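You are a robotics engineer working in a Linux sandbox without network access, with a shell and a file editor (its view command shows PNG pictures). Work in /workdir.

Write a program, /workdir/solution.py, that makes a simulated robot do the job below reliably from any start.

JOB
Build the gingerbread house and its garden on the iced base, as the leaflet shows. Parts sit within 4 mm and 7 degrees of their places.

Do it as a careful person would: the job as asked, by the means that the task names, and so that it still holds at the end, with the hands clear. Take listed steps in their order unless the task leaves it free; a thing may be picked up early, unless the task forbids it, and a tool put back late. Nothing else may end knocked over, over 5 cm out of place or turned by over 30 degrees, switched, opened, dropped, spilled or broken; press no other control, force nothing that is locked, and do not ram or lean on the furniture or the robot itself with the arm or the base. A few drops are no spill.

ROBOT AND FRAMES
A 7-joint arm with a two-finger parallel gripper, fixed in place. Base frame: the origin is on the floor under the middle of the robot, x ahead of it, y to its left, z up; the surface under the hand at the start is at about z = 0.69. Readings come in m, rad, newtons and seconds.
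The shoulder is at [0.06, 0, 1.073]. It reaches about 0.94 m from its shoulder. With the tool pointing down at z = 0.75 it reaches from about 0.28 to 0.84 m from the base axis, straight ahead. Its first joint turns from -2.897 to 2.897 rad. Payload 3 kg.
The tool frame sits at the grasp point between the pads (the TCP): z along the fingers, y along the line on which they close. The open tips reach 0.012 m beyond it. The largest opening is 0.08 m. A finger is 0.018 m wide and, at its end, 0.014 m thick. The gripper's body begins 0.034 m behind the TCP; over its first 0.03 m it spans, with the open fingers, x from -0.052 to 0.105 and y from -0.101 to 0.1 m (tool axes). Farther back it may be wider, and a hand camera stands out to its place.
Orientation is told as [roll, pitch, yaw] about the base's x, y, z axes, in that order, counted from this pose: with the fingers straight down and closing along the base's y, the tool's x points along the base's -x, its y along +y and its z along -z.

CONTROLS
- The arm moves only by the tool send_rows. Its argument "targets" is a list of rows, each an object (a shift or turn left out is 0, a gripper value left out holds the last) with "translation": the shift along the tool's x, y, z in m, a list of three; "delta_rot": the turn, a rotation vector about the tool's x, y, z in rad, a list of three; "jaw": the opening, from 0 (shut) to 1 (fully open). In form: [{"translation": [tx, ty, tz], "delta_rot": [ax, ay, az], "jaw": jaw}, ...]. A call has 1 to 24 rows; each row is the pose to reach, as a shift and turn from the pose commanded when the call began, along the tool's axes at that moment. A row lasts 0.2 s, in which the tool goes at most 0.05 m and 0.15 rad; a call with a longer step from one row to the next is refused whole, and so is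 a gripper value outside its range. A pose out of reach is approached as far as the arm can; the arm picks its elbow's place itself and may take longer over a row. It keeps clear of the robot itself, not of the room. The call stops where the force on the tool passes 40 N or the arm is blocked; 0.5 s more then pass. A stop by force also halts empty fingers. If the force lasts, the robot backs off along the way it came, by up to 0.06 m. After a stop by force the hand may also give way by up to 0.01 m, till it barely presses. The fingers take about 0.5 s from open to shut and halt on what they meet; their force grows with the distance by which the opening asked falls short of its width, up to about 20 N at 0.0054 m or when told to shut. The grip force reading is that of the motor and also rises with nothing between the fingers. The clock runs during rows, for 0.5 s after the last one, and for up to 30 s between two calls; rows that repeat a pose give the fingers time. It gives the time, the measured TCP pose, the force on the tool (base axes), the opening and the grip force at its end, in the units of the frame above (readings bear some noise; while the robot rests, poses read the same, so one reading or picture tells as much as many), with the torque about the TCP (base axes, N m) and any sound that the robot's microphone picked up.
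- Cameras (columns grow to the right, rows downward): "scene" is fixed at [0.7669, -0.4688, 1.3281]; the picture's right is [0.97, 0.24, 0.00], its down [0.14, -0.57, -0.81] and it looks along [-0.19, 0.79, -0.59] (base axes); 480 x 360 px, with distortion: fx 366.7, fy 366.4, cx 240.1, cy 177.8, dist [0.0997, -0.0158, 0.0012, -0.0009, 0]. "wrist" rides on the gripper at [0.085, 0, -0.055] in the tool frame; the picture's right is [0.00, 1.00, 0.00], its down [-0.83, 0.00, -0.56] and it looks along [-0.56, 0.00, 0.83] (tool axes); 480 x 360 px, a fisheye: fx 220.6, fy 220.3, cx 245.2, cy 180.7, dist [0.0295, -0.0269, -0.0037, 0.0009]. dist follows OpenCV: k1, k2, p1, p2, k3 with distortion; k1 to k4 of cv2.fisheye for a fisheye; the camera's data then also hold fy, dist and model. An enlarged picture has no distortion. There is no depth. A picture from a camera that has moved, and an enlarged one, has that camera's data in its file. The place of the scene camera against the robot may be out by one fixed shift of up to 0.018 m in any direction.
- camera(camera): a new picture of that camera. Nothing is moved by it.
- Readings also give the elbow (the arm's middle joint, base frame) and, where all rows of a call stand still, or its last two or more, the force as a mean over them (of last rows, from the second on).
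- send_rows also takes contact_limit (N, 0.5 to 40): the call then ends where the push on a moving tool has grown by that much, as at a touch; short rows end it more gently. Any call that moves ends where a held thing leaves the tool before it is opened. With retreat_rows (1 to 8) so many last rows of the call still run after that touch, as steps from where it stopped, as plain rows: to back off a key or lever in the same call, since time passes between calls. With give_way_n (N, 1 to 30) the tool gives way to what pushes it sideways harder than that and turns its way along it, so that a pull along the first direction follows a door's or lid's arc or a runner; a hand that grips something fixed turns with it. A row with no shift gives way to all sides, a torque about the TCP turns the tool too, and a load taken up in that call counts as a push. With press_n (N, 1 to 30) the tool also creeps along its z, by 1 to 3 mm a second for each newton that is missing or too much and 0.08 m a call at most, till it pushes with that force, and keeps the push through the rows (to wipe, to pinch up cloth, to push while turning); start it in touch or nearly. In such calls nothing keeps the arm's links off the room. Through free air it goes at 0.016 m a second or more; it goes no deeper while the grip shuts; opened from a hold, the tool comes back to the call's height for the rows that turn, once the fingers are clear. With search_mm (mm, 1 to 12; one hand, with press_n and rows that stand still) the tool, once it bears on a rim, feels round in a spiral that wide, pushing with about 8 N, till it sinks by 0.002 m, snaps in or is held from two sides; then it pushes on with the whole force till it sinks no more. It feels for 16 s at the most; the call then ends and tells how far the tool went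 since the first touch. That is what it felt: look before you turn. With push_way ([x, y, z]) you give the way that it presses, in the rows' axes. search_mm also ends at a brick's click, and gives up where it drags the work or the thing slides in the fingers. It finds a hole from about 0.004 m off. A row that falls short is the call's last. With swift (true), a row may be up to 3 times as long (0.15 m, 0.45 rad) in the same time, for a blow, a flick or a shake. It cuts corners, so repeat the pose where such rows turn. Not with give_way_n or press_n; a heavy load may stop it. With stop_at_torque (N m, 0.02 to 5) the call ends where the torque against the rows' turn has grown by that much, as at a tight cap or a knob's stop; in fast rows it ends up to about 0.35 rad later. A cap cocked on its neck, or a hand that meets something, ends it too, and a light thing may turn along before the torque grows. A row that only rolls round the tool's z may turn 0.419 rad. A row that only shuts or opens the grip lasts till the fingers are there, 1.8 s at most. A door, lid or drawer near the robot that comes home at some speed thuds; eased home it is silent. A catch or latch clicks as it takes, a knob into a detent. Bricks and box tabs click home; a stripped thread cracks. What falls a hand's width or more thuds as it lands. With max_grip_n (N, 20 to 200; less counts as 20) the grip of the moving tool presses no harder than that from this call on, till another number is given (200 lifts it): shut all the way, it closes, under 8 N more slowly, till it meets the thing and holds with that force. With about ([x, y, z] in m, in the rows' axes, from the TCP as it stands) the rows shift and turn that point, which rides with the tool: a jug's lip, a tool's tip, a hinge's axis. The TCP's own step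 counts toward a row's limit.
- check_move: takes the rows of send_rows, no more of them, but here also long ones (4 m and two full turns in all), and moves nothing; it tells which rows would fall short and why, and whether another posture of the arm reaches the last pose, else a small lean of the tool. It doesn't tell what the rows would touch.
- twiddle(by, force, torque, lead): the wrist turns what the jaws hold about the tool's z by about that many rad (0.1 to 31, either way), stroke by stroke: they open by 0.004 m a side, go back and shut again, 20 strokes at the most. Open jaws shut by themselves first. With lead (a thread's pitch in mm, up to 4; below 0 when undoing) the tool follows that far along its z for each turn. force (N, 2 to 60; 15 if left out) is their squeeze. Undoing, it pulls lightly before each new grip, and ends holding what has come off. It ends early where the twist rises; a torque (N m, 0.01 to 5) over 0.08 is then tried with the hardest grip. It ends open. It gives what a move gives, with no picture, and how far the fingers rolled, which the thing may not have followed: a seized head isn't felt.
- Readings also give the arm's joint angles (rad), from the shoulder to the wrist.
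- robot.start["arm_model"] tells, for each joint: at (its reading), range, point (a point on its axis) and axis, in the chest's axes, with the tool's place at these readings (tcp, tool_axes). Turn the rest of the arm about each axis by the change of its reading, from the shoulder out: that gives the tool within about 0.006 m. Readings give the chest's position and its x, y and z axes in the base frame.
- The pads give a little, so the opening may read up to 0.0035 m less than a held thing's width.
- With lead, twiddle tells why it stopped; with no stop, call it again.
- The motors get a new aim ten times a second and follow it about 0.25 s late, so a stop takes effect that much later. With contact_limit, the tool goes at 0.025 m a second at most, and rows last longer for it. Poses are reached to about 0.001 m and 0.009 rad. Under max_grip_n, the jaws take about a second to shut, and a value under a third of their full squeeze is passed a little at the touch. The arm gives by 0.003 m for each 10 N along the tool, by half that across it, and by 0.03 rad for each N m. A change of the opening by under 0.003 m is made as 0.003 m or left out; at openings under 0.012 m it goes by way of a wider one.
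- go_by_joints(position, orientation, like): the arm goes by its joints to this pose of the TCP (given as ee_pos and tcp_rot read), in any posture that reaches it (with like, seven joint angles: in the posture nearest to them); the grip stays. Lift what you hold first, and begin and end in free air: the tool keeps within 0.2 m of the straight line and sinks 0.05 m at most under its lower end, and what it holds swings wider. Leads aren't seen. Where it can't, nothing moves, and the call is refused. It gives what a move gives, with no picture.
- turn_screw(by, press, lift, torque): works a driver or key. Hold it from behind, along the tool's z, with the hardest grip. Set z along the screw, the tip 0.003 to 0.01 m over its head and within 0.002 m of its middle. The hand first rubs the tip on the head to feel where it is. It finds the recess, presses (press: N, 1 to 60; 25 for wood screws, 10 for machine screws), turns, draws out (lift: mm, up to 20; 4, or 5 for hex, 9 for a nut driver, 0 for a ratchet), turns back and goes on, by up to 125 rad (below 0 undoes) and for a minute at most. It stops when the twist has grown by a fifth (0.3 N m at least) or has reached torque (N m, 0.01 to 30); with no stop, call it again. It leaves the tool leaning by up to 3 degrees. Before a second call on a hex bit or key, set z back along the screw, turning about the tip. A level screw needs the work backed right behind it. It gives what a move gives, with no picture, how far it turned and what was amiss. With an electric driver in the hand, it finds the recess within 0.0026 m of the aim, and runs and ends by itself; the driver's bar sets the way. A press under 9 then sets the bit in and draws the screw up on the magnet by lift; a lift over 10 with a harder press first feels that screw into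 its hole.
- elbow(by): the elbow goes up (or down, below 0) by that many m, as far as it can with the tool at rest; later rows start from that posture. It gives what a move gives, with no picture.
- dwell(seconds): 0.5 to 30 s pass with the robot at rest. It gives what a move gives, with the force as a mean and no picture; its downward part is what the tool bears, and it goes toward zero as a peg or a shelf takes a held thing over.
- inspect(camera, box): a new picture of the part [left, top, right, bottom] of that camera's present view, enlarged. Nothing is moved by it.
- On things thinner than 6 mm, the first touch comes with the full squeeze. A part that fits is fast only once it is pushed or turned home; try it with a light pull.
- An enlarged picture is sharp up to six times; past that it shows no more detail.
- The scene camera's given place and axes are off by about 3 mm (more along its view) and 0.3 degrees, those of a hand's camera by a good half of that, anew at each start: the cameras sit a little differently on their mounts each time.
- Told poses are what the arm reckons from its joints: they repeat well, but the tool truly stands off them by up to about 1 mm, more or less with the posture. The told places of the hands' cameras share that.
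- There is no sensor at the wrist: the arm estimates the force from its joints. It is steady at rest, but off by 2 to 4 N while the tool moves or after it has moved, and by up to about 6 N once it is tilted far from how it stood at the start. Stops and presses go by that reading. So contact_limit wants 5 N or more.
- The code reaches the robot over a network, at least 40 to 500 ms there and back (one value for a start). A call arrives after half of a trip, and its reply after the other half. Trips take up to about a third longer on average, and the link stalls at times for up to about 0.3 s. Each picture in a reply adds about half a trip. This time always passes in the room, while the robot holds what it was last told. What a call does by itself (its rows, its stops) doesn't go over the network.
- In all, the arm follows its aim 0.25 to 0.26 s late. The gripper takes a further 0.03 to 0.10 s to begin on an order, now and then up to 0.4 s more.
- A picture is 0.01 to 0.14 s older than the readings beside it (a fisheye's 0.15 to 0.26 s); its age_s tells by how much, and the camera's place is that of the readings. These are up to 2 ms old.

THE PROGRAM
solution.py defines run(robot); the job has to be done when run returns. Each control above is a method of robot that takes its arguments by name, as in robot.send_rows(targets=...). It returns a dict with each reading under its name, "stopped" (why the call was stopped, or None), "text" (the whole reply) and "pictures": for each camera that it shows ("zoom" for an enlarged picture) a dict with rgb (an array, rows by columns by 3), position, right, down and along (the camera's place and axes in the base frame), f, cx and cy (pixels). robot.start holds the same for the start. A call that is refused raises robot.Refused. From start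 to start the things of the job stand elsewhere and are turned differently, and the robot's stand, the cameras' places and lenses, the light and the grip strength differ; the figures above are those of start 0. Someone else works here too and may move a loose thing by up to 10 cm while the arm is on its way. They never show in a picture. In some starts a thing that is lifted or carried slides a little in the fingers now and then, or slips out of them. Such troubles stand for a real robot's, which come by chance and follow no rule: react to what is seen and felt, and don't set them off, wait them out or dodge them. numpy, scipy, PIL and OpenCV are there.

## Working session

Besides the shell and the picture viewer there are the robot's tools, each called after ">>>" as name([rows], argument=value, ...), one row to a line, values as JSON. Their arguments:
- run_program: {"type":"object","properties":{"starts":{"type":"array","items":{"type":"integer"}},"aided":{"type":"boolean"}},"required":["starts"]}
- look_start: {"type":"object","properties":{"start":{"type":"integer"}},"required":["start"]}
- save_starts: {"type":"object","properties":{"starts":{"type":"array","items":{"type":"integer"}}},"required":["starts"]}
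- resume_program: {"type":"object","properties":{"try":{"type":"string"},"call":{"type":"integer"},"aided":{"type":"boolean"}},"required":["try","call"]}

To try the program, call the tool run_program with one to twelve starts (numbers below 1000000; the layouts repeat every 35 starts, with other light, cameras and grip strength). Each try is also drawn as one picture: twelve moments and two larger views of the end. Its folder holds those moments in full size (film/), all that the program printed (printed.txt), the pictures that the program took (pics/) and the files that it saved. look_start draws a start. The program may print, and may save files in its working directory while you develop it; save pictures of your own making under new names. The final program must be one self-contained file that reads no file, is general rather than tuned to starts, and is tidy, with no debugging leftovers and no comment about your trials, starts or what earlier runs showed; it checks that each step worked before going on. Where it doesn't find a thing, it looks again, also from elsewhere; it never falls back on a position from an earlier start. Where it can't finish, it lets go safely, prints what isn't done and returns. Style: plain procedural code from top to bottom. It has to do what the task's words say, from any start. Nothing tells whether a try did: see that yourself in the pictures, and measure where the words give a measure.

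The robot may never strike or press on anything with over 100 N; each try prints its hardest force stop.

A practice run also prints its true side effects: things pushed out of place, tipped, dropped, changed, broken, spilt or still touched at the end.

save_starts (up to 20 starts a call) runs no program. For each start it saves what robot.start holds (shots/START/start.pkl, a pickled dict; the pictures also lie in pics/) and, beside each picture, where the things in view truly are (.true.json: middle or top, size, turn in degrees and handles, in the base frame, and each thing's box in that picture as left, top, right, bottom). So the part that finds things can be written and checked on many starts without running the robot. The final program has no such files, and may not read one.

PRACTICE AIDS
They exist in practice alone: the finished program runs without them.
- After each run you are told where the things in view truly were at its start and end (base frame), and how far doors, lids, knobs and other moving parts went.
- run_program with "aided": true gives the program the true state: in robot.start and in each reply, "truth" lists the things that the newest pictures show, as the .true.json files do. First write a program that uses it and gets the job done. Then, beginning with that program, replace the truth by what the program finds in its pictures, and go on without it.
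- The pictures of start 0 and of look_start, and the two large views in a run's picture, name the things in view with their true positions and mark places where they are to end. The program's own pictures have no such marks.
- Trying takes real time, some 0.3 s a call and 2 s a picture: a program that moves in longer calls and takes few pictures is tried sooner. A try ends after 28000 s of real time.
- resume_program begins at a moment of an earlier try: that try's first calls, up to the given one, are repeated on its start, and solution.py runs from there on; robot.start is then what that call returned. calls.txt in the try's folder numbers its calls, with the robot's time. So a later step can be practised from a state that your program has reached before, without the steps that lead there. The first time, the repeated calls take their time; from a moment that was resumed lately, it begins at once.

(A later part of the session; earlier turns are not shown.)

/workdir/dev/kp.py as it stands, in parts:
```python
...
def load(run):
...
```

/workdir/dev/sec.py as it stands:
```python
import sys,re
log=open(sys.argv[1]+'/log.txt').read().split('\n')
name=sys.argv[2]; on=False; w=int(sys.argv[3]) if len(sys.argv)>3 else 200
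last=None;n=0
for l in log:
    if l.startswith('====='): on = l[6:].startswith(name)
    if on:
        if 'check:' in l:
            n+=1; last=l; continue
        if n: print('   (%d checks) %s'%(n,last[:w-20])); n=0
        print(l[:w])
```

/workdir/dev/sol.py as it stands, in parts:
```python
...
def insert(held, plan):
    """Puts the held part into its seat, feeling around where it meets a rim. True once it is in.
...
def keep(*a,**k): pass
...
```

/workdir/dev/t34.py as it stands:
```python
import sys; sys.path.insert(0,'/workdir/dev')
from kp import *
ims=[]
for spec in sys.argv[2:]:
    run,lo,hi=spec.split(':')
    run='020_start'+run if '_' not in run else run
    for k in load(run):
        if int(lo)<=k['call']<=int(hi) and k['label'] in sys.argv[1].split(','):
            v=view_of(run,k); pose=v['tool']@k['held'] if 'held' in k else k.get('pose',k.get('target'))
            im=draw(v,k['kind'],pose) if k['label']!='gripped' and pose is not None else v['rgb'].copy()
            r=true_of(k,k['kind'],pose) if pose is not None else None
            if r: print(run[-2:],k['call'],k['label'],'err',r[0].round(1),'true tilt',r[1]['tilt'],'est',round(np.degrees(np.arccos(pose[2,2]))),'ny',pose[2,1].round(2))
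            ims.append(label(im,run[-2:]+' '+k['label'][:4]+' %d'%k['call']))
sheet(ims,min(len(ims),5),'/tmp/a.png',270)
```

```bash
cd /workdir; python3 dev/t34.py look,pregrasp,gripped,lead,after 71:400:500 | head -30
```

```text
71 406 look err [-1.9  9.7 -9.4] true tilt 96 est 5 ny 0.02
71 406 look err [-1.9  9.7 -9.4] true tilt 96 est 5 ny 0.02
71 406 look err [-1.9  9.7 -9.4] true tilt 96 est 5 ny 0.02
71 406 look err [-1.9  9.7 -9.4] true tilt 96 est 5 ny 0.02
71 422 look err [-1.6 60.6 -9.8] true tilt 96 est 0 ny 0.0
71 422 look err [-1.6 60.6 -9.8] true tilt 96 est 0 ny 0.0
71 422 look err [-1.6 60.6 -9.8] true tilt 96 est 0 ny 0.0
71 422 look err [-1.6 60.6 -9.8] true tilt 96 est 0 ny 0.0
71 454 look err [-1.8  7.7 -8.2] true tilt 96 est 7 ny -0.0
71 454 look err [-1.8  7.7 -8.2] true tilt 96 est 7 ny -0.0
71 454 look err [-1.8  7.7 -8.2] true tilt 96 est 7 ny -0.0
71 454 look err [-1.8  7.7 -8.2] true tilt 96 est 7 ny -0.0
71 460 pregrasp err [-1.6  5.  -7. ] true tilt 96 est 12 ny -0.01
71 465 gripped err [-0.8  5.  -7.2] true tilt 96 est 12 ny -0.01
71 468 lead err [-1.2  6.3 -5.9] true tilt 84 est 0 ny -0.0
71 484 after err [-0.6  4.6 -2.8] true tilt 82 est 0 ny 0.0
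71 488 after err [-0.6  4.6 -2.8] true tilt 82 est 0 ny 0.0
```

View /tmp/a.png

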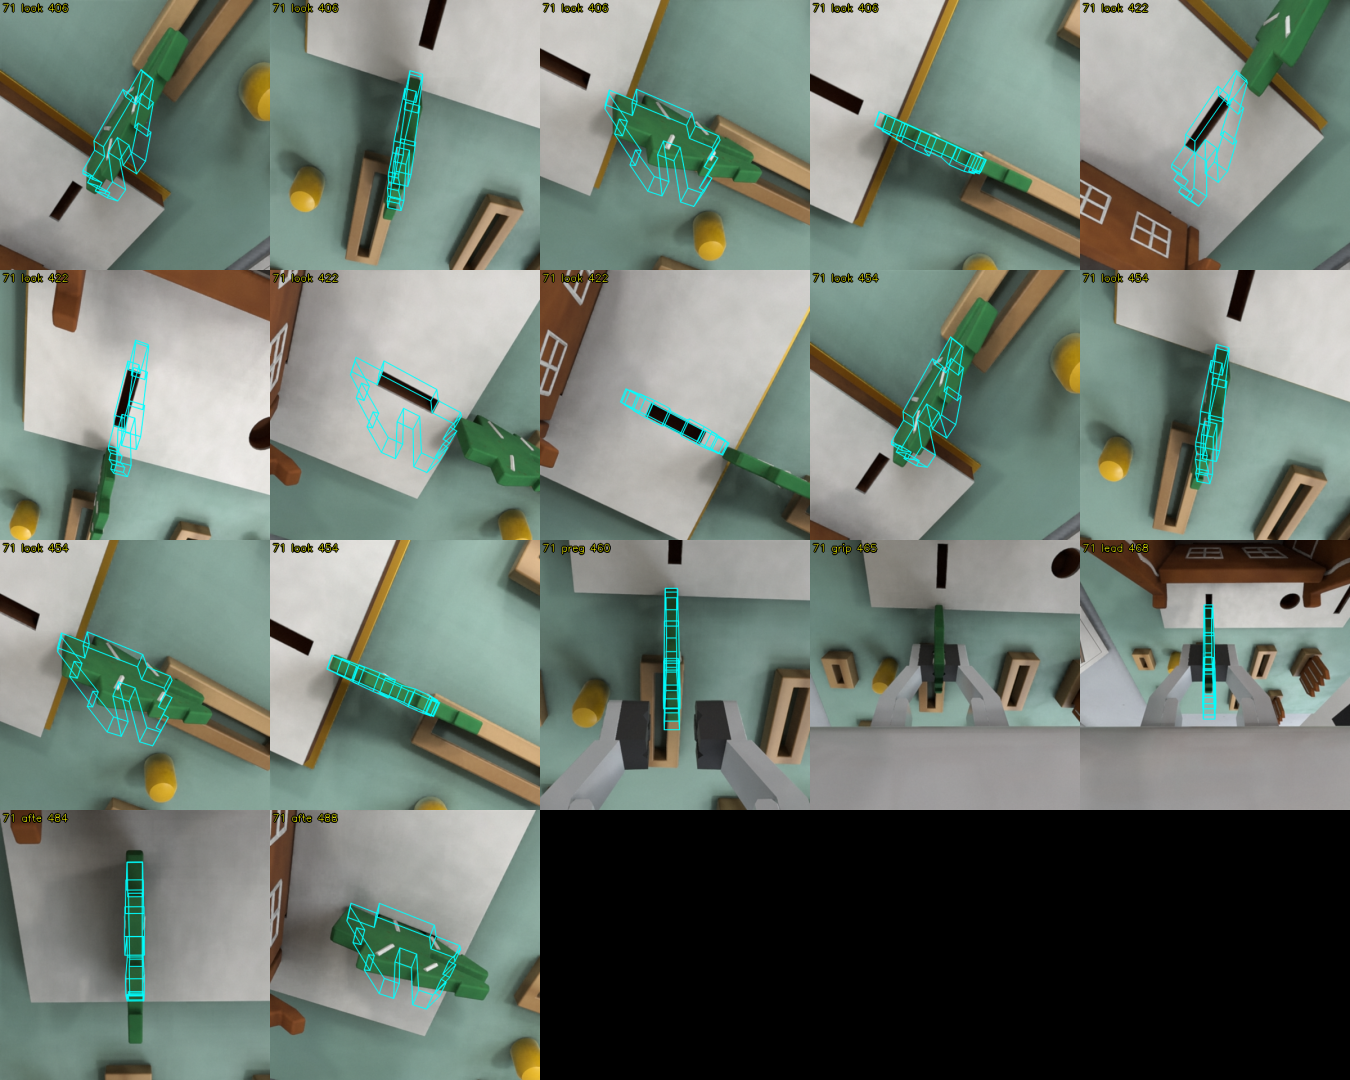

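>>> run_program(starts=[105,106,107,108,109,110,111,112,113,114,115,116], aided=true)

```text
start 105: the program ran to its end; ended at 1518 s after 858 calls; force stops 0; side effects: none; picture: runs/021_start105/film.png
truly, at the start (base frame, m): heart gable middle [0.402, 0.579, 0.762], turned -45.0 degrees; window gable middle [0.434, 0.441, 0.762], turned -45.0 degrees; house wall middle [0.307, 0.484, 0.736], turned -45.0 degrees; fence piece middle [0.257, 0.434, 0.724], turned -45.0 degrees; tree foot middle [0.788, 0.208, 0.736], turned -45.0 degrees; house wall middle [0.374, 0.381, 0.736], turned -45.0 degrees; fence piece middle [0.328, 0.335, 0.724], turned -45.0 degrees; tree foot middle [0.851, 0.144, 0.736], turned -45.0 degrees; chocolate door middle [0.505, 0.498, 0.731], turned -45.0 degrees; tree top middle [0.742, 0.162, 0.739], turned -45.0 degrees; candy post middle [0.911, 0.084, 0.737], turned -45.0 degrees; roof panel middle [0.664, 0.077, 0.714], turned -45.0 degrees; tree top middle [0.805, 0.098, 0.739], turned -45.0 degrees; candy post middle [0.865, 0.038, 0.737], turned -45.0 degrees; roof panel middle [0.745, -0.004, 0.714], turned -45.0 degrees; red gumdrop middle [0.515, 0.063, 0.716], turned -45.0 degrees
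truly, at the end (base frame, m): heart gable middle [0.604, 0.307, 0.767], turned -45.0 degrees; window gable middle [0.54, 0.243, 0.767], turned -45.0 degrees; house wall middle [0.541, 0.306, 0.741], turned -135.0 degrees; fence piece middle [0.552, 0.128, 0.729], turned -45.0 degrees; tree foot middle [0.653, 0.215, 0.741], turned -45.0 degrees; fence piece middle [0.425, 0.256, 0.729], turned -45.0 degrees; tree foot middle [0.512, 0.357, 0.741], turned -45.0 degrees; chocolate door middle [0.533, 0.236, 0.736], turned -45.0 degrees; tree top middle [0.652, 0.215, 0.757], turned -135.0 degrees; candy post middle [0.513, 0.166, 0.742], turned 33.0 degrees; roof panel middle [0.544, 0.302, 0.805], turned -45.0 degrees; tree top middle [0.512, 0.357, 0.757], turned 45.0 degrees; candy post middle [0.463, 0.217, 0.742], turned -58.0 degrees; roof panel middle [0.598, 0.248, 0.805], turned -45.0 degrees; red gumdrop middle [0.459, 0.297, 0.721], turned -121.0 degrees; yellow gumdrop middle [0.508, 0.211, 0.721], turned 9.0 degrees
The house and its garden are built.

start 106: the program ran to its end; ended at 1524 s after 949 calls; force stops 0; side effects: none; picture: runs/021_start106/film.png
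truly, at the start (base frame, m): heart gable middle [0.594, 0.025, 0.762], turned -90.0 degrees; window gable middle [0.519, -0.095, 0.762], turned -90.0 degrees; house wall middle [0.459, 0.025, 0.736], turned -90.0 degrees; fence piece middle [0.389, 0.025, 0.724], turned -90.0 degrees; tree foot middle [0.604, -0.51, 0.736], turned -90.0 degrees; house wall middle [0.434, -0.095, 0.736], turned -90.0 degrees; fence piece middle [0.369, -0.095, 0.724], turned -90.0 degrees; tree foot middle [0.604, -0.6, 0.736], turned -90.0 degrees; chocolate door middle [0.609, -0.105, 0.731], turned -90.0 degrees; tree top middle [0.539, -0.51, 0.739], turned -90.0 degrees; candy post middle [0.604, -0.685, 0.737], turned -90.0 degrees; roof panel middle [0.424, -0.515, 0.714], turned -90.0 degrees; tree top middle [0.539, -0.6, 0.739], turned -90.0 degrees; candy post middle [0.539, -0.685, 0.737], turned -90.0 degrees; roof panel middle [0.424, -0.63, 0.714], turned -90.0 degrees; red gumdrop middle [0.309, -0.42, 0.716], turned -90.0 degrees
truly, at the end (base frame, m): heart gable middle [0.543, -0.31, 0.767], turned -90.0 degrees; window gable middle [0.453, -0.31, 0.767], turned -90.0 degrees; house wall middle [0.499, -0.354, 0.741], turned 180.0 degrees; fence piece middle [0.381, -0.22, 0.729], turned -90.0 degrees; tree foot middle [0.513, -0.41, 0.741], turned -90.0 degrees; fence piece middle [0.381, -0.4, 0.729], turned -90.0 degrees; tree foot middle [0.514, -0.211, 0.741], turned -90.0 degrees; chocolate door middle [0.443, -0.311, 0.736], turned 90.0 degrees; tree top middle [0.513, -0.411, 0.757], turned 179.0 degrees; candy post middle [0.381, -0.274, 0.742], turned -23.0 degrees; roof panel middle [0.5, -0.272, 0.805], turned -90.0 degrees; tree top middle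 [0.513, -0.21, 0.757], turned 0.0 degrees; candy post middle [0.38, -0.346, 0.742], turned -19.0 degrees; roof panel middle [0.499, -0.349, 0.805], turned -90.0 degrees; red gumdrop middle [0.434, -0.215, 0.721], turned -118.0 degrees; yellow gumdrop middle [0.409, -0.31, 0.721], turned 175.0 degrees
The house and its garden are built.

start 107: the program ran to its end; ended at 1208 s after 876 calls; force stops 0; side effects: none; picture: runs/021_start107/film.png
truly, at the start (base frame, m): heart gable middle [0.367, 0.544, 0.762], turned -45.0 degrees; window gable middle [0.399, 0.406, 0.762], turned -45.0 degrees; house wall middle [0.271, 0.448, 0.736], turned -45.0 degrees; fence piece middle [0.222, 0.399, 0.724], turned -45.0 degrees; tree foot middle [0.752, 0.173, 0.736], turned -45.0 degrees; house wall middle [0.339, 0.346, 0.736], turned -45.0 degrees; fence piece middle [0.293, 0.3, 0.724], turned -45.0 degrees; tree foot middle [0.816, 0.109, 0.736], turned -45.0 degrees; chocolate door middle [0.469, 0.463, 0.731], turned -45.0 degrees; tree top middle [0.706, 0.127, 0.739], turned -45.0 degrees; candy post middle [0.876, 0.049, 0.737], turned -45.0 degrees; roof panel middle [0.629, 0.042, 0.714], turned -45.0 degrees; tree top middle [0.77, 0.063, 0.739], turned -45.0 degrees; candy post middle [0.83, 0.003, 0.737], turned -45.0 degrees; roof panel middle [0.71, -0.039, 0.714], turned -45.0 degrees; red gumdrop middle [0.48, 0.028, 0.716], turned -45.0 degrees
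truly, at the end (base frame, m): heart gable middle [0.568, 0.272, 0.767], turned -45.0 degrees; window gable middle [0.505, 0.207, 0.767], turned -45.0 degrees; fence piece middle [0.517, 0.093, 0.729], turned -45.0 degrees; tree foot middle [0.618, 0.18, 0.741], turned -45.0 degrees; house wall middle [0.567, 0.209, 0.741], turned -135.0 degrees; fence piece middle [0.39, 0.22, 0.729], turned -45.0 degrees; tree foot middle [0.476, 0.321, 0.741], turned -45.0 degrees; chocolate door middle [0.497, 0.201, 0.736], turned 135.0 degrees; tree top middle [0.618, 0.18, 0.757], turned -135.0 degrees; candy post middle [0.478, 0.131, 0.742], turned 31.0 degrees; roof panel middle [0.563, 0.212, 0.805], turned -45.0 degrees; tree top middle [0.476, 0.32, 0.757], turned -135.0 degrees; candy post middle [0.428, 0.181, 0.742], turned -45.0 degrees; roof panel middle [0.51, 0.267, 0.805], turned -45.0 degrees; red gumdrop middle [0.423, 0.261, 0.721], turned -134.0 degrees; yellow gumdrop middle [0.473, 0.176, 0.721], turned 144.0 degrees
The house and its garden are built.

start 108: the program ran to its end; ended at 1320 s after 852 calls; force stops 0; side effects: none; picture: runs/021_start108/film.png
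truly, at the start (base frame, m): heart gable middle [0.367, 0.614, 0.762], turned -45.0 degrees; window gable middle [0.399, 0.477, 0.762], turned -45.0 degrees; house wall middle [0.272, 0.519, 0.736], turned -45.0 degrees; fence piece middle [0.222, 0.47, 0.724], turned -45.0 degrees; tree foot middle [0.752, 0.243, 0.736], turned -45.0 degrees; house wall middle [0.339, 0.416, 0.736], turned -45.0 degrees; fence piece middle [0.293, 0.371, 0.724], turned -45.0 degrees; tree foot middle [0.816, 0.18, 0.736], turned -45.0 degrees; chocolate door middle [0.47, 0.533, 0.731], turned -45.0 degrees; tree top middle [0.706, 0.197, 0.739], turned -45.0 degrees; candy post middle [0.876, 0.12, 0.737], turned -45.0 degrees; roof panel middle [0.629, 0.112, 0.714], turned -45.0 degrees; tree top middle [0.77, 0.134, 0.739], turned -45.0 degrees; candy post middle [0.83, 0.074, 0.737], turned -45.0 degrees; roof panel middle [0.71, 0.031, 0.714], turned -45.0 degrees; red gumdrop middle [0.48, 0.098, 0.716], turned -45.0 degrees
truly, at the end (base frame, m): heart gable middle [0.569, 0.343, 0.767], turned -45.0 degrees; window gable middle [0.504, 0.278, 0.767], turned -45.0 degrees; house wall middle [0.506, 0.341, 0.741], turned -135.0 degrees; fence piece middle [0.516, 0.163, 0.729], turned -45.0 degrees; tree foot middle [0.618, 0.25, 0.741], turned -45.0 degrees; fence piece middle [0.39, 0.291, 0.729], turned -45.0 degrees; tree foot middle [0.477, 0.392, 0.741], turned -45.0 degrees; chocolate door middle [0.498, 0.271, 0.736], turned -45.0 degrees; tree top middle [0.618, 0.25, 0.757], turned -135.0 degrees; candy post middle [0.478, 0.201, 0.742], turned 46.0 degrees; roof panel middle [0.509, 0.337, 0.805], turned -45.0 degrees; tree top middle [0.477, 0.391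, 0.757], turned -135.0 degrees; candy post middle [0.427, 0.253, 0.742], turned -90.0 degrees; roof panel middle [0.563, 0.283, 0.805], turned -45.0 degrees; red gumdrop middle [0.423, 0.332, 0.721], turned -125.0 degrees; yellow gumdrop middle [0.473, 0.247, 0.721], turned 120.0 degrees
The house and its garden are built.

start 109: the program ran to its end; ended at 1154 s after 874 calls; force stops 0; side effects: none; picture: runs/021_start109/film.png
truly, at the start (base frame, m): heart gable middle [0.594, 0.075, 0.762], turned -90.0 degrees; window gable middle [0.519, -0.045, 0.762], turned -90.0 degrees; house wall middle [0.459, 0.075, 0.736], turned -90.0 degrees; fence piece middle [0.389, 0.075, 0.724], turned -90.0 degrees; tree foot middle [0.604, -0.46, 0.736], turned -90.0 degrees; house wall middle [0.434, -0.045, 0.736], turned -90.0 degrees; fence piece middle [0.369, -0.045, 0.724], turned -90.0 degrees; tree foot middle [0.604, -0.55, 0.736], turned -90.0 degrees; chocolate door middle [0.609, -0.055, 0.731], turned -90.0 degrees; tree top middle [0.539, -0.46, 0.739], turned -90.0 degrees; candy post middle [0.604, -0.635, 0.737], turned -90.0 degrees; roof panel middle [0.424, -0.465, 0.714], turned -90.0 degrees; tree top middle [0.539, -0.55, 0.739], turned -90.0 degrees; candy post middle [0.539, -0.635, 0.737], turned -90.0 degrees; roof panel middle [0.424, -0.58, 0.714], turned -90.0 degrees; red gumdrop middle [0.309, -0.37, 0.716], turned -90.0 degrees
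truly, at the end (base frame, m): heart gable middle [0.544, -0.26, 0.767], turned -90.0 degrees; window gable middle [0.454, -0.26, 0.767], turned -90.0 degrees; house wall middle [0.499, -0.216, 0.741], turned 180.0 degrees; fence piece middle [0.381, -0.17, 0.729], turned -91.0 degrees; tree foot middle [0.514, -0.36, 0.741], turned -90.0 degrees; fence piece middle [0.381, -0.35, 0.729], turned -90.0 degrees; tree foot middle [0.514, -0.16, 0.741], turned -90.0 degrees; chocolate door middle [0.443, -0.26, 0.736], turned 90.0 degrees; tree top middle [0.514, -0.36, 0.757], turned 180.0 degrees; candy post middle [0.381, -0.224, 0.742], turned -43.0 degrees; roof panel middle [0.499, -0.222, 0.805], turned -90.0 degrees; tree top middle [0.515, -0.16, 0.757], turned 180.0 degrees; candy post middle [0.381, -0.296, 0.742], turned -29.0 degrees; roof panel middle [0.499, -0.298, 0.805], turned -90.0 degrees; red gumdrop middle [0.434, -0.165, 0.721], turned -133.0 degrees; yellow gumdrop middle [0.409, -0.26, 0.721], turned -165.0 degrees
The house and its garden are built.

start 110: the program ran to its end; ended at 1138 s after 864 calls; force stops 0; side effects: none; picture: runs/021_start110/film.png
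truly, at the start (base frame, m): heart gable middle [0.402, 0.579, 0.762], turned -45.0 degrees; window gable middle [0.434, 0.441, 0.762], turned -45.0 degrees; house wall middle [0.307, 0.484, 0.736], turned -45.0 degrees; fence piece middle [0.257, 0.434, 0.724], turned -45.0 degrees; tree foot middle [0.788, 0.208, 0.736], turned -45.0 degrees; house wall middle [0.374, 0.381, 0.736], turned -45.0 degrees; fence piece middle [0.328, 0.335, 0.724], turned -45.0 degrees; tree foot middle [0.851, 0.144, 0.736], turned -45.0 degrees; chocolate door middle [0.505, 0.498, 0.731], turned -45.0 degrees; tree top middle [0.742, 0.162, 0.739], turned -45.0 degrees; candy post middle [0.911, 0.084, 0.737], turned -45.0 degrees; roof panel middle [0.664, 0.077, 0.714], turned -45.0 degrees; tree top middle [0.805, 0.098, 0.739], turned -45.0 degrees; candy post middle [0.865, 0.038, 0.737], turned -45.0 degrees; roof panel middle [0.745, -0.004, 0.714], turned -45.0 degrees; red gumdrop middle [0.515, 0.063, 0.716], turned -45.0 degrees
truly, at the end (base frame, m): heart gable middle [0.604, 0.307, 0.767], turned -45.0 degrees; window gable middle [0.54, 0.243, 0.767], turned -45.0 degrees; fence piece middle [0.425, 0.255, 0.729], turned -46.0 degrees; tree foot middle [0.653, 0.215, 0.741], turned -45.0 degrees; house wall middle [0.603, 0.244, 0.741], turned -135.0 degrees; fence piece middle [0.552, 0.128, 0.729], turned -45.0 degrees; tree foot middle [0.512, 0.356, 0.741], turned -45.0 degrees; chocolate door middle [0.533, 0.236, 0.736], turned -45.0 degrees; tree top middle [0.652, 0.215, 0.757], turned -135.0 degrees; candy post middle [0.514, 0.167, 0.742], turned 36.0 degrees; roof panel middle [0.545, 0.303, 0.805], turned -45.0 degrees; tree top middle [0.512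, 0.357, 0.757], turned 45.0 degrees; candy post middle [0.463, 0.217, 0.742], turned 15.0 degrees; roof panel middle [0.599, 0.248, 0.805], turned -45.0 degrees; red gumdrop middle [0.459, 0.296, 0.721], turned -121.0 degrees; yellow gumdrop middle [0.508, 0.212, 0.721], turned -30.0 degrees
The house and its garden are built.

start 111: the program ran to its end; ended at 1383 s after 738 calls; force stops 0; side effects: none; picture: runs/021_start111/film.png
truly, at the start (base frame, m): heart gable middle [0.367, 0.544, 0.762], turned -45.0 degrees; window gable middle [0.399, 0.406, 0.762], turned -45.0 degrees; house wall middle [0.271, 0.448, 0.736], turned -45.0 degrees; fence piece middle [0.222, 0.399, 0.724], turned -45.0 degrees; tree foot middle [0.752, 0.173, 0.736], turned -45.0 degrees; house wall middle [0.339, 0.346, 0.736], turned -45.0 degrees; fence piece middle [0.293, 0.3, 0.724], turned -45.0 degrees; tree foot middle [0.816, 0.109, 0.736], turned -45.0 degrees; chocolate door middle [0.469, 0.463, 0.731], turned -45.0 degrees; tree top middle [0.706, 0.127, 0.739], turned -45.0 degrees; candy post middle [0.876, 0.049, 0.737], turned -45.0 degrees; roof panel middle [0.629, 0.042, 0.714], turned -45.0 degrees; tree top middle [0.77, 0.063, 0.739], turned -45.0 degrees; candy post middle [0.83, 0.003, 0.737], turned -45.0 degrees; roof panel middle [0.71, -0.039, 0.714], turned -45.0 degrees; red gumdrop middle [0.48, 0.028, 0.716], turned -45.0 degrees
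truly, at the end (base frame, m): heart gable middle [0.568, 0.272, 0.767], turned -45.0 degrees; window gable middle [0.504, 0.208, 0.767], turned -45.0 degrees; fence piece middle [0.222, 0.399, 0.724], turned -45.0 degrees; tree foot middle [0.618, 0.18, 0.741], turned -45.0 degrees; house wall middle [0.568, 0.209, 0.741], turned -135.0 degrees; fence piece middle [0.293, 0.3, 0.724], turned -45.0 degrees; tree foot middle [0.476, 0.321, 0.741], turned -45.0 degrees; chocolate door middle [0.498, 0.2, 0.736], turned 135.0 degrees; tree top middle [0.618, 0.18, 0.757], turned -135.0 degrees; candy post middle [0.876, 0.049, 0.737], turned -45.0 degrees; roof panel middle [0.563, 0.213, 0.805], turned -45.0 degrees; tree top middle [0.476, 0.32, 0.757], turned -135.0 degrees; candy post middle [0.83, 0.003, 0.737], turned -45.0 degrees; roof panel middle [0.509, 0.267, 0.805], turned -45.0 degrees; red gumdrop middle [0.479, 0.177, 0.728], turned -67.0 degrees; yellow gumdrop middle [0.151, 0.366, 0.716], turned 10.0 degrees
Not done: red gumdrop, yellow gumdrop, purple gumdrop, left post, right post, left fence, right fence

start 112: the program ran to its end; ended at 1259 s after 865 calls; force stops 0; side effects: none; picture: runs/021_start112/film.png
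truly, at the start (base frame, m): heart gable middle [0.594, 0.075, 0.762], turned -90.0 degrees; window gable middle [0.519, -0.045, 0.762], turned -90.0 degrees; house wall middle [0.459, 0.075, 0.736], turned -90.0 degrees; fence piece middle [0.389, 0.075, 0.724], turned -90.0 degrees; tree foot middle [0.604, -0.46, 0.736], turned -90.0 degrees; house wall middle [0.434, -0.045, 0.736], turned -90.0 degrees; fence piece middle [0.369, -0.045, 0.724], turned -90.0 degrees; tree foot middle [0.604, -0.55, 0.736], turned -90.0 degrees; chocolate door middle [0.609, -0.055, 0.731], turned -90.0 degrees; tree top middle [0.539, -0.46, 0.739], turned -90.0 degrees; candy post middle [0.604, -0.635, 0.737], turned -90.0 degrees; roof panel middle [0.424, -0.465, 0.714], turned -90.0 degrees; tree top middle [0.539, -0.55, 0.739], turned -90.0 degrees; candy post middle [0.539, -0.635, 0.737], turned -90.0 degrees; roof panel middle [0.424, -0.58, 0.714], turned -90.0 degrees; red gumdrop middle [0.309, -0.37, 0.716], turned -90.0 degrees
truly, at the end (base frame, m): heart gable middle [0.544, -0.26, 0.767], turned -90.0 degrees; window gable middle [0.453, -0.26, 0.767], turned -90.0 degrees; fence piece middle [0.381, -0.17, 0.729], turned -90.0 degrees; tree foot middle [0.514, -0.361, 0.741], turned -90.0 degrees; house wall middle [0.499, -0.304, 0.741], turned 180.0 degrees; fence piece middle [0.381, -0.35, 0.729], turned -90.0 degrees; tree foot middle [0.514, -0.16, 0.741], turned -90.0 degrees; chocolate door middle [0.443, -0.26, 0.736], turned 90.0 degrees; tree top middle [0.514, -0.36, 0.757], turned 180.0 degrees; candy post middle [0.381, -0.296, 0.742], turned -16.0 degrees; roof panel middle [0.499, -0.222, 0.805], turned -90.0 degrees; tree top middle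 [0.513, -0.16, 0.757], turned 180.0 degrees; candy post middle [0.381, -0.225, 0.742], turned -28.0 degrees; roof panel middle [0.499, -0.299, 0.805], turned -90.0 degrees; red gumdrop middle [0.434, -0.165, 0.721], turned -136.0 degrees; yellow gumdrop middle [0.408, -0.26, 0.721], turned 135.0 degrees
The house and its garden are built.

start 113: the program ran to its end; ended at 1107 s after 835 calls; force stops 0; side effects: none; picture: runs/021_start113/film.png
truly, at the start (base frame, m): heart gable middle [0.438, 0.473, 0.762], turned -45.0 degrees; window gable middle [0.469, 0.335, 0.762], turned -45.0 degrees; house wall middle [0.342, 0.378, 0.736], turned -45.0 degrees; fence piece middle [0.293, 0.328, 0.724], turned -45.0 degrees; tree foot middle [0.823, 0.102, 0.736], turned -45.0 degrees; house wall middle [0.409, 0.275, 0.736], turned -45.0 degrees; fence piece middle [0.363, 0.229, 0.724], turned -45.0 degrees; tree foot middle [0.887, 0.038, 0.736], turned -45.0 degrees; chocolate door middle [0.54, 0.392, 0.731], turned -45.0 degrees; tree top middle [0.777, 0.056, 0.739], turned -45.0 degrees; candy post middle [0.947, -0.022, 0.737], turned -45.0 degrees; roof panel middle [0.699, -0.029, 0.714], turned -45.0 degrees; tree top middle [0.841, -0.008, 0.739], turned -45.0 degrees; candy post middle [0.901, -0.068, 0.737], turned -45.0 degrees; roof panel middle [0.781, -0.11, 0.714], turned -45.0 degrees; red gumdrop middle [0.551, -0.043, 0.716], turned -45.0 degrees
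truly, at the end (base frame, m): heart gable middle [0.64, 0.201, 0.767], turned -45.0 degrees; window gable middle [0.575, 0.137, 0.767], turned -45.0 degrees; fence piece middle [0.46, 0.149, 0.729], turned -45.0 degrees; tree foot middle [0.689, 0.109, 0.741], turned -45.0 degrees; house wall middle [0.638, 0.138, 0.741], turned -135.0 degrees; fence piece middle [0.587, 0.022, 0.729], turned -45.0 degrees; tree foot middle [0.548, 0.251, 0.741], turned -45.0 degrees; chocolate door middle [0.568, 0.13, 0.736], turned 135.0 degrees; tree top middle [0.689, 0.11, 0.757], turned -135.0 degrees; candy post middle [0.498, 0.111, 0.742], turned 36.0 degrees; roof panel middle [0.635, 0.142, 0.805], turned -45.0 degrees; tree top middle [0.547, 0.25, 0.757], turned 45.0 degrees; candy post middle [0.55, 0.06, 0.742], turned 25.0 degrees; roof panel middle [0.58, 0.195, 0.805], turned -45.0 degrees; red gumdrop middle [0.494, 0.19, 0.721], turned -84.0 degrees; yellow gumdrop middle [0.544, 0.106, 0.721], turned -118.0 degrees
The house and its garden are built.

start 114: the program ran to its end; ended at 1112 s after 842 calls; force stops 0; side effects: none; picture: runs/021_start114/film.png
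truly, at the start (base frame, m): heart gable middle [0.508, -0.332, 0.762], turned -135.0 degrees; window gable middle [0.371, -0.363, 0.762], turned -135.0 degrees; house wall middle [0.413, -0.236, 0.736], turned -135.0 degrees; fence piece middle [0.363, -0.187, 0.724], turned -135.0 degrees; tree foot middle [0.137, -0.717, 0.736], turned -135.0 degrees; house wall middle [0.31, -0.303, 0.736], turned -135.0 degrees; fence piece middle [0.264, -0.257, 0.724], turned -135.0 degrees; tree foot middle [0.074, -0.781, 0.736], turned -135.0 degrees; chocolate door middle [0.427, -0.434, 0.731], turned -135.0 degrees; tree top middle [0.091, -0.671, 0.739], turned -135.0 degrees; candy post middle [0.013, -0.841, 0.737], turned -135.0 degrees; roof panel middle [0.006, -0.593, 0.714], turned -135.0 degrees; tree top middle [0.028, -0.735, 0.739], turned -135.0 degrees; candy post middle [-0.033, -0.795, 0.737], turned -135.0 degrees; roof panel middle [-0.075, -0.675, 0.714], turned -135.0 degrees; red gumdrop middle [-0.008, -0.445, 0.716], turned -135.0 degrees
truly, at the end (base frame, m): heart gable middle [0.236, -0.533, 0.767], turned -135.0 degrees; window gable middle [0.172, -0.47, 0.767], turned -135.0 degrees; house wall middle [0.235, -0.47, 0.741], turned 135.0 degrees; fence piece middle [0.184, -0.355, 0.729], turned -135.0 degrees; tree foot middle [0.144, -0.583, 0.741], turned -135.0 degrees; fence piece middle [0.057, -0.482, 0.729], turned -135.0 degrees; tree foot middle [0.285, -0.441, 0.741], turned -135.0 degrees; chocolate door middle [0.165, -0.462, 0.736], turned 44.0 degrees; tree top middle [0.144, -0.583, 0.757], turned 135.0 degrees; candy post middle [0.096, -0.443, 0.742], turned -63.0 degrees; roof panel middle [0.177, -0.528, 0.805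], turned -135.0 degrees; tree top middle [0.285, -0.441, 0.757], turned 135.0 degrees; candy post middle [0.146, -0.392, 0.742], turned -71.0 degrees; roof panel middle [0.231, -0.474, 0.805], turned -135.0 degrees; red gumdrop middle [0.226, -0.388, 0.721], turned 180.0 degrees; yellow gumdrop middle [0.14, -0.437, 0.721], turned 14.0 degrees
The house and its garden are built.

start 115: the program ran to its end; ended at 1367 s after 901 calls; force stops 0; side effects: none; picture: runs/021_start115/film.png
truly, at the start (base frame, m): heart gable middle [0.402, 0.579, 0.762], turned -45.0 degrees; window gable middle [0.434, 0.441, 0.762], turned -45.0 degrees; house wall middle [0.307, 0.484, 0.736], turned -45.0 degrees; fence piece middle [0.257, 0.434, 0.724], turned -45.0 degrees; tree foot middle [0.788, 0.208, 0.736], turned -45.0 degrees; house wall middle [0.374, 0.381, 0.736], turned -45.0 degrees; fence piece middle [0.328, 0.335, 0.724], turned -45.0 degrees; tree foot middle [0.851, 0.144, 0.736], turned -45.0 degrees; chocolate door middle [0.505, 0.498, 0.731], turned -45.0 degrees; tree top middle [0.742, 0.162, 0.739], turned -45.0 degrees; candy post middle [0.911, 0.084, 0.737], turned -45.0 degrees; roof panel middle [0.664, 0.077, 0.714], turned -45.0 degrees; tree top middle [0.805, 0.098, 0.739], turned -45.0 degrees; candy post middle [0.865, 0.038, 0.737], turned -45.0 degrees; roof panel middle [0.745, -0.004, 0.714], turned -45.0 degrees; red gumdrop middle [0.515, 0.063, 0.716], turned -45.0 degrees
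truly, at the end (base frame, m): heart gable middle [0.604, 0.308, 0.767], turned -45.0 degrees; window gable middle [0.54, 0.243, 0.767], turned -45.0 degrees; fence piece middle [0.425, 0.256, 0.729], turned -45.0 degrees; tree foot middle [0.653, 0.215, 0.741], turned -45.0 degrees; house wall middle [0.603, 0.244, 0.741], turned -135.0 degrees; fence piece middle [0.552, 0.128, 0.729], turned -45.0 degrees; tree foot middle [0.512, 0.357, 0.741], turned -45.0 degrees; chocolate door middle [0.533, 0.236, 0.736], turned -45.0 degrees; tree top middle [0.512, 0.357, 0.757], turned -135.0 degrees; candy post middle [0.514, 0.167, 0.742], turned 26.0 degrees; roof panel middle [0.599, 0.248, 0.805], turned -45.0 degrees; tree top middle [0.652, 0.216, 0.757], turned -135.0 degrees; candy post middle [0.463, 0.217, 0.742], turned 18.0 degrees; roof panel middle [0.545, 0.303, 0.805], turned -45.0 degrees; red gumdrop middle [0.458, 0.296, 0.721], turned -118.0 degrees; yellow gumdrop middle [0.508, 0.212, 0.721], turned 165.0 degrees
The house and its garden are built.

start 116: the program ran to its end; ended at 1165 s after 860 calls; force stops 0; side effects: none; picture: runs/021_start116/film.png
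truly, at the start (base frame, m): heart gable middle [0.402, 0.65, 0.762], turned -45.0 degrees; window gable middle [0.434, 0.512, 0.762], turned -45.0 degrees; house wall middle [0.307, 0.554, 0.736], turned -45.0 degrees; fence piece middle [0.257, 0.505, 0.724], turned -45.0 degrees; tree foot middle [0.788, 0.279, 0.736], turned -45.0 degrees; house wall middle [0.374, 0.452, 0.736], turned -45.0 degrees; fence piece middle [0.328, 0.406, 0.724], turned -45.0 degrees; tree foot middle [0.851, 0.215, 0.736], turned -45.0 degrees; chocolate door middle [0.505, 0.569, 0.731], turned -45.0 degrees; tree top middle [0.742, 0.233, 0.739], turned -45.0 degrees; candy post middle [0.911, 0.155, 0.737], turned -45.0 degrees; roof panel middle [0.664, 0.148, 0.714], turned -45.0 degrees; tree top middle [0.805, 0.169, 0.739], turned -45.0 degrees; candy post middle [0.865, 0.109, 0.737], turned -45.0 degrees; roof panel middle [0.745, 0.067, 0.714], turned -45.0 degrees; red gumdrop middle [0.515, 0.134, 0.716], turned -45.0 degrees
truly, at the end (base frame, m): heart gable middle [0.604, 0.378, 0.767], turned -45.0 degrees; window gable middle [0.54, 0.314, 0.767], turned -45.0 degrees; house wall middle [0.603, 0.315, 0.741], turned -135.0 degrees; fence piece middle [0.552, 0.198, 0.729], turned -45.0 degrees; tree foot middle [0.654, 0.286, 0.741], turned -45.0 degrees; fence piece middle [0.425, 0.326, 0.729], turned -45.0 degrees; tree foot middle [0.511, 0.427, 0.741], turned -45.0 degrees; chocolate door middle [0.533, 0.307, 0.736], turned -45.0 degrees; tree top middle [0.654, 0.286, 0.757], turned -134.0 degrees; candy post middle [0.463, 0.287, 0.742], turned -78.0 degrees; roof panel middle [0.545, 0.373, 0.805], turned -45.0 degrees; tree top middle [0.512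, 0.427, 0.757], turned -135.0 degrees; candy post middle [0.514, 0.237, 0.742], turned 48.0 degrees; roof panel middle [0.599, 0.319, 0.805], turned -45.0 degrees; red gumdrop middle [0.459, 0.367, 0.721], turned -102.0 degrees; yellow gumdrop middle [0.508, 0.282, 0.721], turned -16.0 degrees
The house and its garden are built.
```

```bash
cd /workdir; cp -r src dev/src_021; for s in 105 106 107 108 109 110 111 112 113 114 115 116; do echo "$s: $(grep -E '^=====.* [1-9][0-9]* [0-9.]+$|LOST|NOT IN|PICK FAILED|STRAIGHTEN|SET ASIDE|dragged|^found' runs/021_start$s/log.txt | cut -c1-60 | tr '\n' '|' | cut -c1-700)"; done; python3 dev/sec.py runs/021_start111 'red gumdrop' 170 | grep -v -E '^unw|checks' | head -70
```

```text
105: 
106: LOST 790.8 [205. -73. 141.]|===== left roof panel 1 795.2|found [[-0. -0.  1.]] [203. -71. -18.]|===== left roof panel 2 825.4|===== left roof panel 3 845.8|===== left roof panel 4 858.4|found [[-0. -0.  1.]] [ 219. -110.  -18.]|===== left roof panel 5 889.9|
107: ===== left roof panel 1 622.1|===== left roof panel 2 633.7|found [[-0.04 -0.    1.  ]] [ 339. -168.  -19.]|===== left roof panel 3 660.6|
108: 
109: found [[ 0. -0.  1.]] [-214.   20.  -18.]|===== window gable 1 168.8|
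110: ===== left roof panel 1 591.8|found [[ 0.09 -0.    1.  ]] [216. -31. -21.]|===== left roof panel 2 617.0|
111: LOST 931.2 [  -1. -148.  167.]|===== ridge stick 1 936.4|found [[-0.01 -0.02  1.  ]] [   1. -152.  -20.]|===== ridge stick 2 969.0|dragged [429. 133. 725.  30.  -0.   0.] [425. 108. 725.  30.|===== ridge stick 3 1057.1|PICK FAILED [-1.23 -1.31 -4.81  2.   -7.   -0.  ] 24.4000000|===== ridge stick 4 1110.8|LOST 1236.4 [-60. -88.  70.]|===== red gumdrop 1 1241.2|found [[-0.05  0.95  0.3 ]] [ -4. -97.   3.]|===== red gumdrop 2 1301.1|
112: 
113: 
114: 
115: ===== purple gumdrop 1 1014.7|===== purple gumdrop 2 1025.5|found [[-0.   -0.02  1.  ]] [ 207. -119.  -19.]|===== purple gumdrop 3 1054.3|
116: 
===== red gumdrop 0 1204.0
plan 1 2.9 [9.7 6.4] 17 [ 0.  0. 22.] [479.  28. 723.  80. -12.  -0.] [423. 261. 728.   0. -12.  -0.] final
look 1 [0.96] [  0.58   0.25   0.     0.    -0.   -36.  ]
plan 1 2.9 [9.7 6.4] 17 [ 0.  0. 22.] [479.  28. 723.  78. -12.  -0.] [423. 261. 728.   0. -12.  -0.] final
there 0.99 120
grip [-0.05  0.08 -0.64 -0.    1.   -1.  ] 16.8 [-0.452, 0.567, 0.393, 2.59, -0.035, 0.002, -1.449]
  #677 send_rows: stopped in row 13: the held thing left the tool; the command {}
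LOST 1236.4 [-60. -88.  70.]
===== red gumdrop 1 1241.2
look 4 [0.17] [  -0.79    2.59  -17.7   176.     28.   -567.  ]
red gumdrop [0.93, 0.81, 0.28, 0.26]
found [[-0.05  0.95  0.3 ]] [ -4. -97.   3.]
===== red gumdrop 2 1301.1
look 4 [0.93, 0.72] [   0.43   -0.68    0.37 -132.     -4.    -23.  ]
no plan 0
stops [10.7, 8.8, 8.9, 10.1, 14.4, 15.9, 9.5, 8.7, 8.7, 10.8, 12.2, 11.2, 22.4, 13.0, 10.6, 14.5, 13.2, 10.5, 3.3, 2.8, 3.2]
no plan 0
no plan 0
no plan 0
no plan 0
no plan 0
no plan 0
no plan 0
no plan 0
no plan 0
no plan 0
no plan 0
no plan 0
no plan 0
no plan 0
no plan 0
no plan 0
no plan 0
no plan 0
no plan 0
no plan 0
no plan 0
drags 0
real 1937.3211266994476 sim 1382.0
```

```bash
cd /workdir; python3 dev/t34.py look,end 021_start111:700:760 | head -30
```

```text
11 728 look err [ 1.  -0.2  0.9] true tilt 68 est 72 ny 0.95
11 728 look err [ 1.  -0.2  0.9] true tilt 68 est 72 ny 0.95
11 728 look err [ 1.  -0.2  0.9] true tilt 68 est 72 ny 0.95
11 728 look err [ 1.  -0.2  0.9] true tilt 68 est 72 ny 0.95
```

View /tmp/a.png

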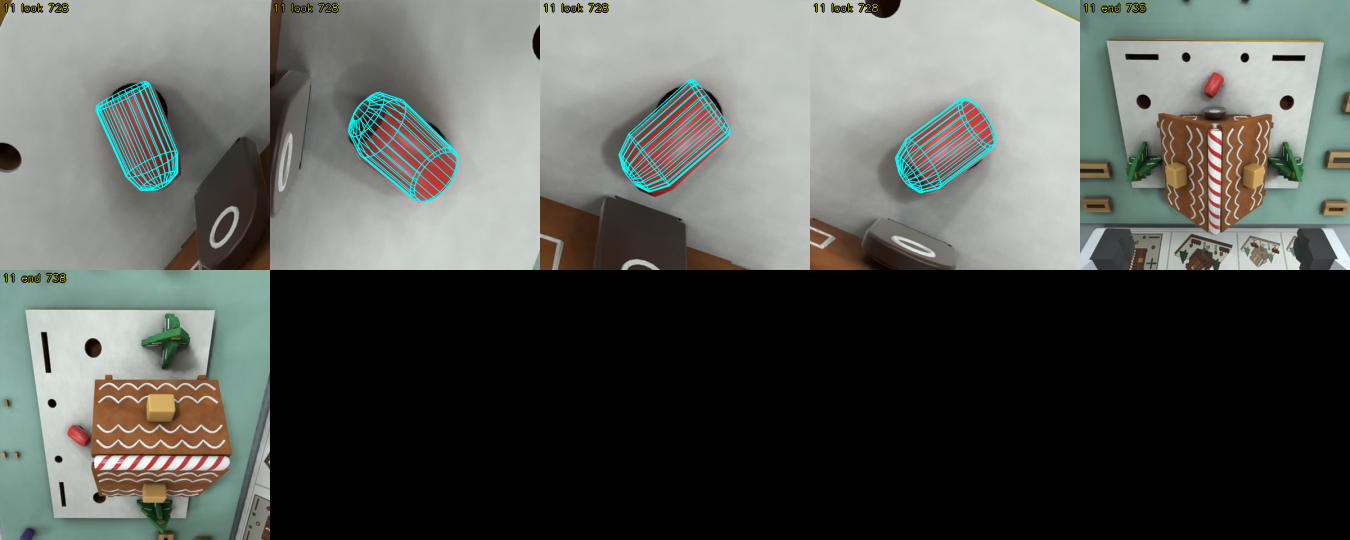

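```bash
cd /workdir; cat dev/kp.py dev/scene.py; ls runs | cut -c1-3 | uniq -c | tr '\n' ' '; python3 - <<'E'
import sys; sys.path.insert(0,'/workdir/dev')
from kp import *
import glob,collections,os
for r in sorted(glob.glob('/workdir/runs/0[12]*')):
    if not os.path.exists(r+'/keep.pkl'): continue
    run=r.split('/')[-1]
    try: ks=load(run)
    except Exception as e: print(run,e); continue
    c=collections.Counter(kind for kind,_ in {(k['kind'],k['call']) for k in ks if k['label']=='look' and k.get('fallen')})
    if c: print(run,dict(c))
k=[k for k in load('021_start111') if k['truth']][-3]
print(k['truth'][0])
E
```

```text
import pickle,sys,glob,json,numpy as np,cv2
sys.path.insert(0,'/workdir/dev')
from sol import *
from PIL import Image
def load(run):
    out=[]
    with open(f'/workdir/runs/{run}/keep.pkl','rb') as f:
        while True:
            try: out.append(pickle.load(f))
            except EOFError: break
    for a,b in zip(out[-2::-1],out[::-1]):
        if a['call']==b['call'] and a['label']==b['label']=='look': a['back']=b.get('back',0)+1
    return out
_M={}
def pic(run,k):
    if run not in _M:
        calls=[int(l.split()[0]) for l in open(f'/workdir/runs/{run}/calls.txt') if l.split()[0].isdigit() and l.split()[3] in('camera','inspect')]
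        fs=sorted([f for f in glob.glob(f'/workdir/runs/{run}/pics/*.png') if not f.split('/')[-1].startswith('000_')],key=lambda f:int(f.split('/')[-1].split('_')[0]))
        assert len(calls)==len(fs),(len(calls),len(fs))
        _M[run]=dict(zip(calls,fs))
    c=list(_M[run]); return _M[run][c[c.index(k['call'])-k.get('back',0)]]
def view_of(run,k):
    v=dict(k['view']); v['rgb']=np.array(Image.open(pic(run,k)).convert('RGB'))
    STATE.update(house=k['house'],mount=k['mount'],white=k['white'],parts=k['parts'],holders=k.get('holders',[])); STATE['wrist camera']=k['cam']
    if k.get('mat') is not None: STATE.update(mat=k['mat'],leaflet=k['leaflet'])
    return v
def draw(v,kind,pose,col=(0,255,255),img=None):
    img=v['rgb'].copy() if img is None else img
    for f in SHAPES[kind]['faces']:
        px=project(v,apply(pose,f)).clip(-3000,3000)
        cv2.polylines(img,[(px*16).astype(np.int32)],True,col,1,cv2.LINE_AA,4)
    return img
def sheet(imgs,cols,out,size=None):
    h=size or max(i.shape[0] for i in imgs)
    imgs=[cv2.resize(i,(int(i.shape[1]*h/i.shape[0]),h),interpolation=cv2.INTER_AREA) for i in imgs]
    w=max(i.shape[1] for i in imgs)
    rows=(len(imgs)+cols-1)//cols
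    S=np.zeros((rows*h,cols*w,3),np.uint8)
    for n,i in enumerate(imgs): S[n//cols*h:n//cols*h+h,n%cols*w:n%cols*w+i.shape[1]]=i
    Image.fromarray(S).save(out)
def label(img,t):
    img=np.ascontiguousarray(img); cv2.putText(img,t,(4,20),0,.6,(0,0,0),3); cv2.putText(img,t,(4,20),0,.6,(255,255,0),1); return img
def rims(v,house,img,col=(255,0,0)):
    for p in project(v,apply(house,base_rims()[0])):
        cv2.circle(img,(int(p[0]*16),int(p[1]*16)),12,col,-1,cv2.LINE_AA,4)
    return img
NAME={'gable':'gable','wall':'house wall','door':'door','fence':'fence','tree foot':'tree foot','tree top':'tree top','roof panel':'roof','ridge stick':'stick','post':'post','red gumdrop':'red gum','yellow gumdrop':'yellow gum','purple gumdrop':'purple gum'}
def mid(kind):
    b=SHAPES[kind]['skin']; return (b.min(0)+b.max(0))/2
def true_of(k,kind,pose):
    c=apply(pose,mid(kind)); best=None
    for t in k['truth'] or []:
        if NAME[kind] in t['name'] and 'centre' in t:
            d=1000*np.array(t['centre'])-c
            if best is None or norm(d)<norm(best[0]): best=(d,t)
    return best
from kit import *
import sys,time,sol
sol.reachable=lambda *spots: all(posture(s)[1]>-36 and 240<posture(s)[0]<717 for s in spots)
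def setup(s,n):
    name,kind,place=STEPS[n]
    H=STATE['house']=true_house(s);STATE['aim']=pose_of([450,100,950,0,0,0])
    STATE['parts']=[dict(kind=k,pose=kit_pose(H,x,y),place=None,fallen=False,pink=.4*(x==0)) for k,x,y in KIT+[('yellow gumdrop',60,-285)]]
    STATE['holders']=[{'kind':p['kind']+' holder','for':p['kind'],'pose':p['pose']} for p in STATE['parts'] if p['kind']+' holder' in SHAPES]
    STATE['mat']=np.array([[-408,-222],[411,-222],[411,138],[-408,138]],np.float32)[:,None]
    board = grid(np.arange(-160, 161, 10), np.arange(0, 290, 10), 0).reshape(-1, 3)
    STATE['leaflet'] = apply(STATE['house'] @ shift(0, 135, MAT) @ turn('x', 72), board)
    for _,k,p in STEPS[:n+1]:
        part=[q for q in STATE['parts'] if q['kind']==k and q['place'] is None][0]
        if _!=name: part['pose']=H@p;part['place']=p
    return H,part,place
      1 002       1 003       1 004      12 005       1 006       1 007       1 008       1 009       1 010       6 011       3 012      12 013       3 014      12 015       6 016      12 017       1 018      12 019      12 020      12 021 016_start15 {'yellow gumdrop': 5, 'purple gumdrop': 5, 'fence': 2, 'roof panel': 2, 'wall': 1, 'door': 1}
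016_start16 {'door': 5, 'ridge stick': 3, 'yellow gumdrop': 5, 'purple gumdrop': 5, 'roof panel': 6, 'wall': 1}
016_start17 {'fence': 1, 'ridge stick': 1, 'door': 3, 'red gumdrop': 3, 'roof panel': 2}
016_start2 {'fence': 1, 'purple gumdrop': 1, 'red gumdrop': 1, 'ridge stick': 1, 'door': 1}
016_start7 {'purple gumdrop': 1, 'door': 4, 'tree top': 1, 'yellow gumdrop': 1}
016_start8 {'ridge stick': 4, 'red gumdrop': 1, 'post': 5, 'fence': 6, 'wall': 2, 'purple gumdrop': 1, 'door': 1, 'yellow gumdrop': 2}
017_start37 {'door': 1}
017_start39 {'door': 1}
017_start40 {'door': 1}
017_start45 {'door': 1}
017_start53 {'tree top': 5, 'door': 1}
019_start36 {'door': 1}
019_start39 {'door': 1}
019_start42 {'tree foot': 1}
019_start46 {'door': 2}
019_start48 {'purple gumdrop': 1, 'door': 1}
019_start50 {'door': 1}
019_start51 {'door': 3}
019_start53 {'gable': 1}
019_start54 {'door': 1}
020_start70 {'wall': 3}
020_start71 {'tree foot': 19, 'tree top': 18, 'door': 2}
020_start72 {'tree top': 2}
020_start73 {'door': 2, 'wall': 1, 'tree top': 2}
020_start74 {'tree foot': 9, 'tree top': 3, 'wall': 3}
020_start75 {'tree foot': 4, 'door': 1}
020_start76 {'tree top': 6, 'tree foot': 8, 'wall': 2, 'door': 4}
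020_start77 {'wall': 9, 'tree top': 2, 'door': 2}
020_start78 {'tree top': 4}
020_start79 {'tree top': 1}
020_start80 {'tree foot': 11, 'wall': 10, 'tree top': 3}
020_start87 {'door': 1, 'wall': 4}
021_start107 {'roof panel': 1}
021_start110 {'roof panel': 1}
021_start111 {'ridge stick': 3, 'red gumdrop': 2}
021_start115 {'purple gumdrop': 1}
{'name': 'heart gable', 'centre': [0.568, 0.272, 0.767], 'size': [0.136, 0.008, 0.119], 'yaw': -45.0, 'tilt': 0, 'foot_top_z': [0.707, 0.826]}
```

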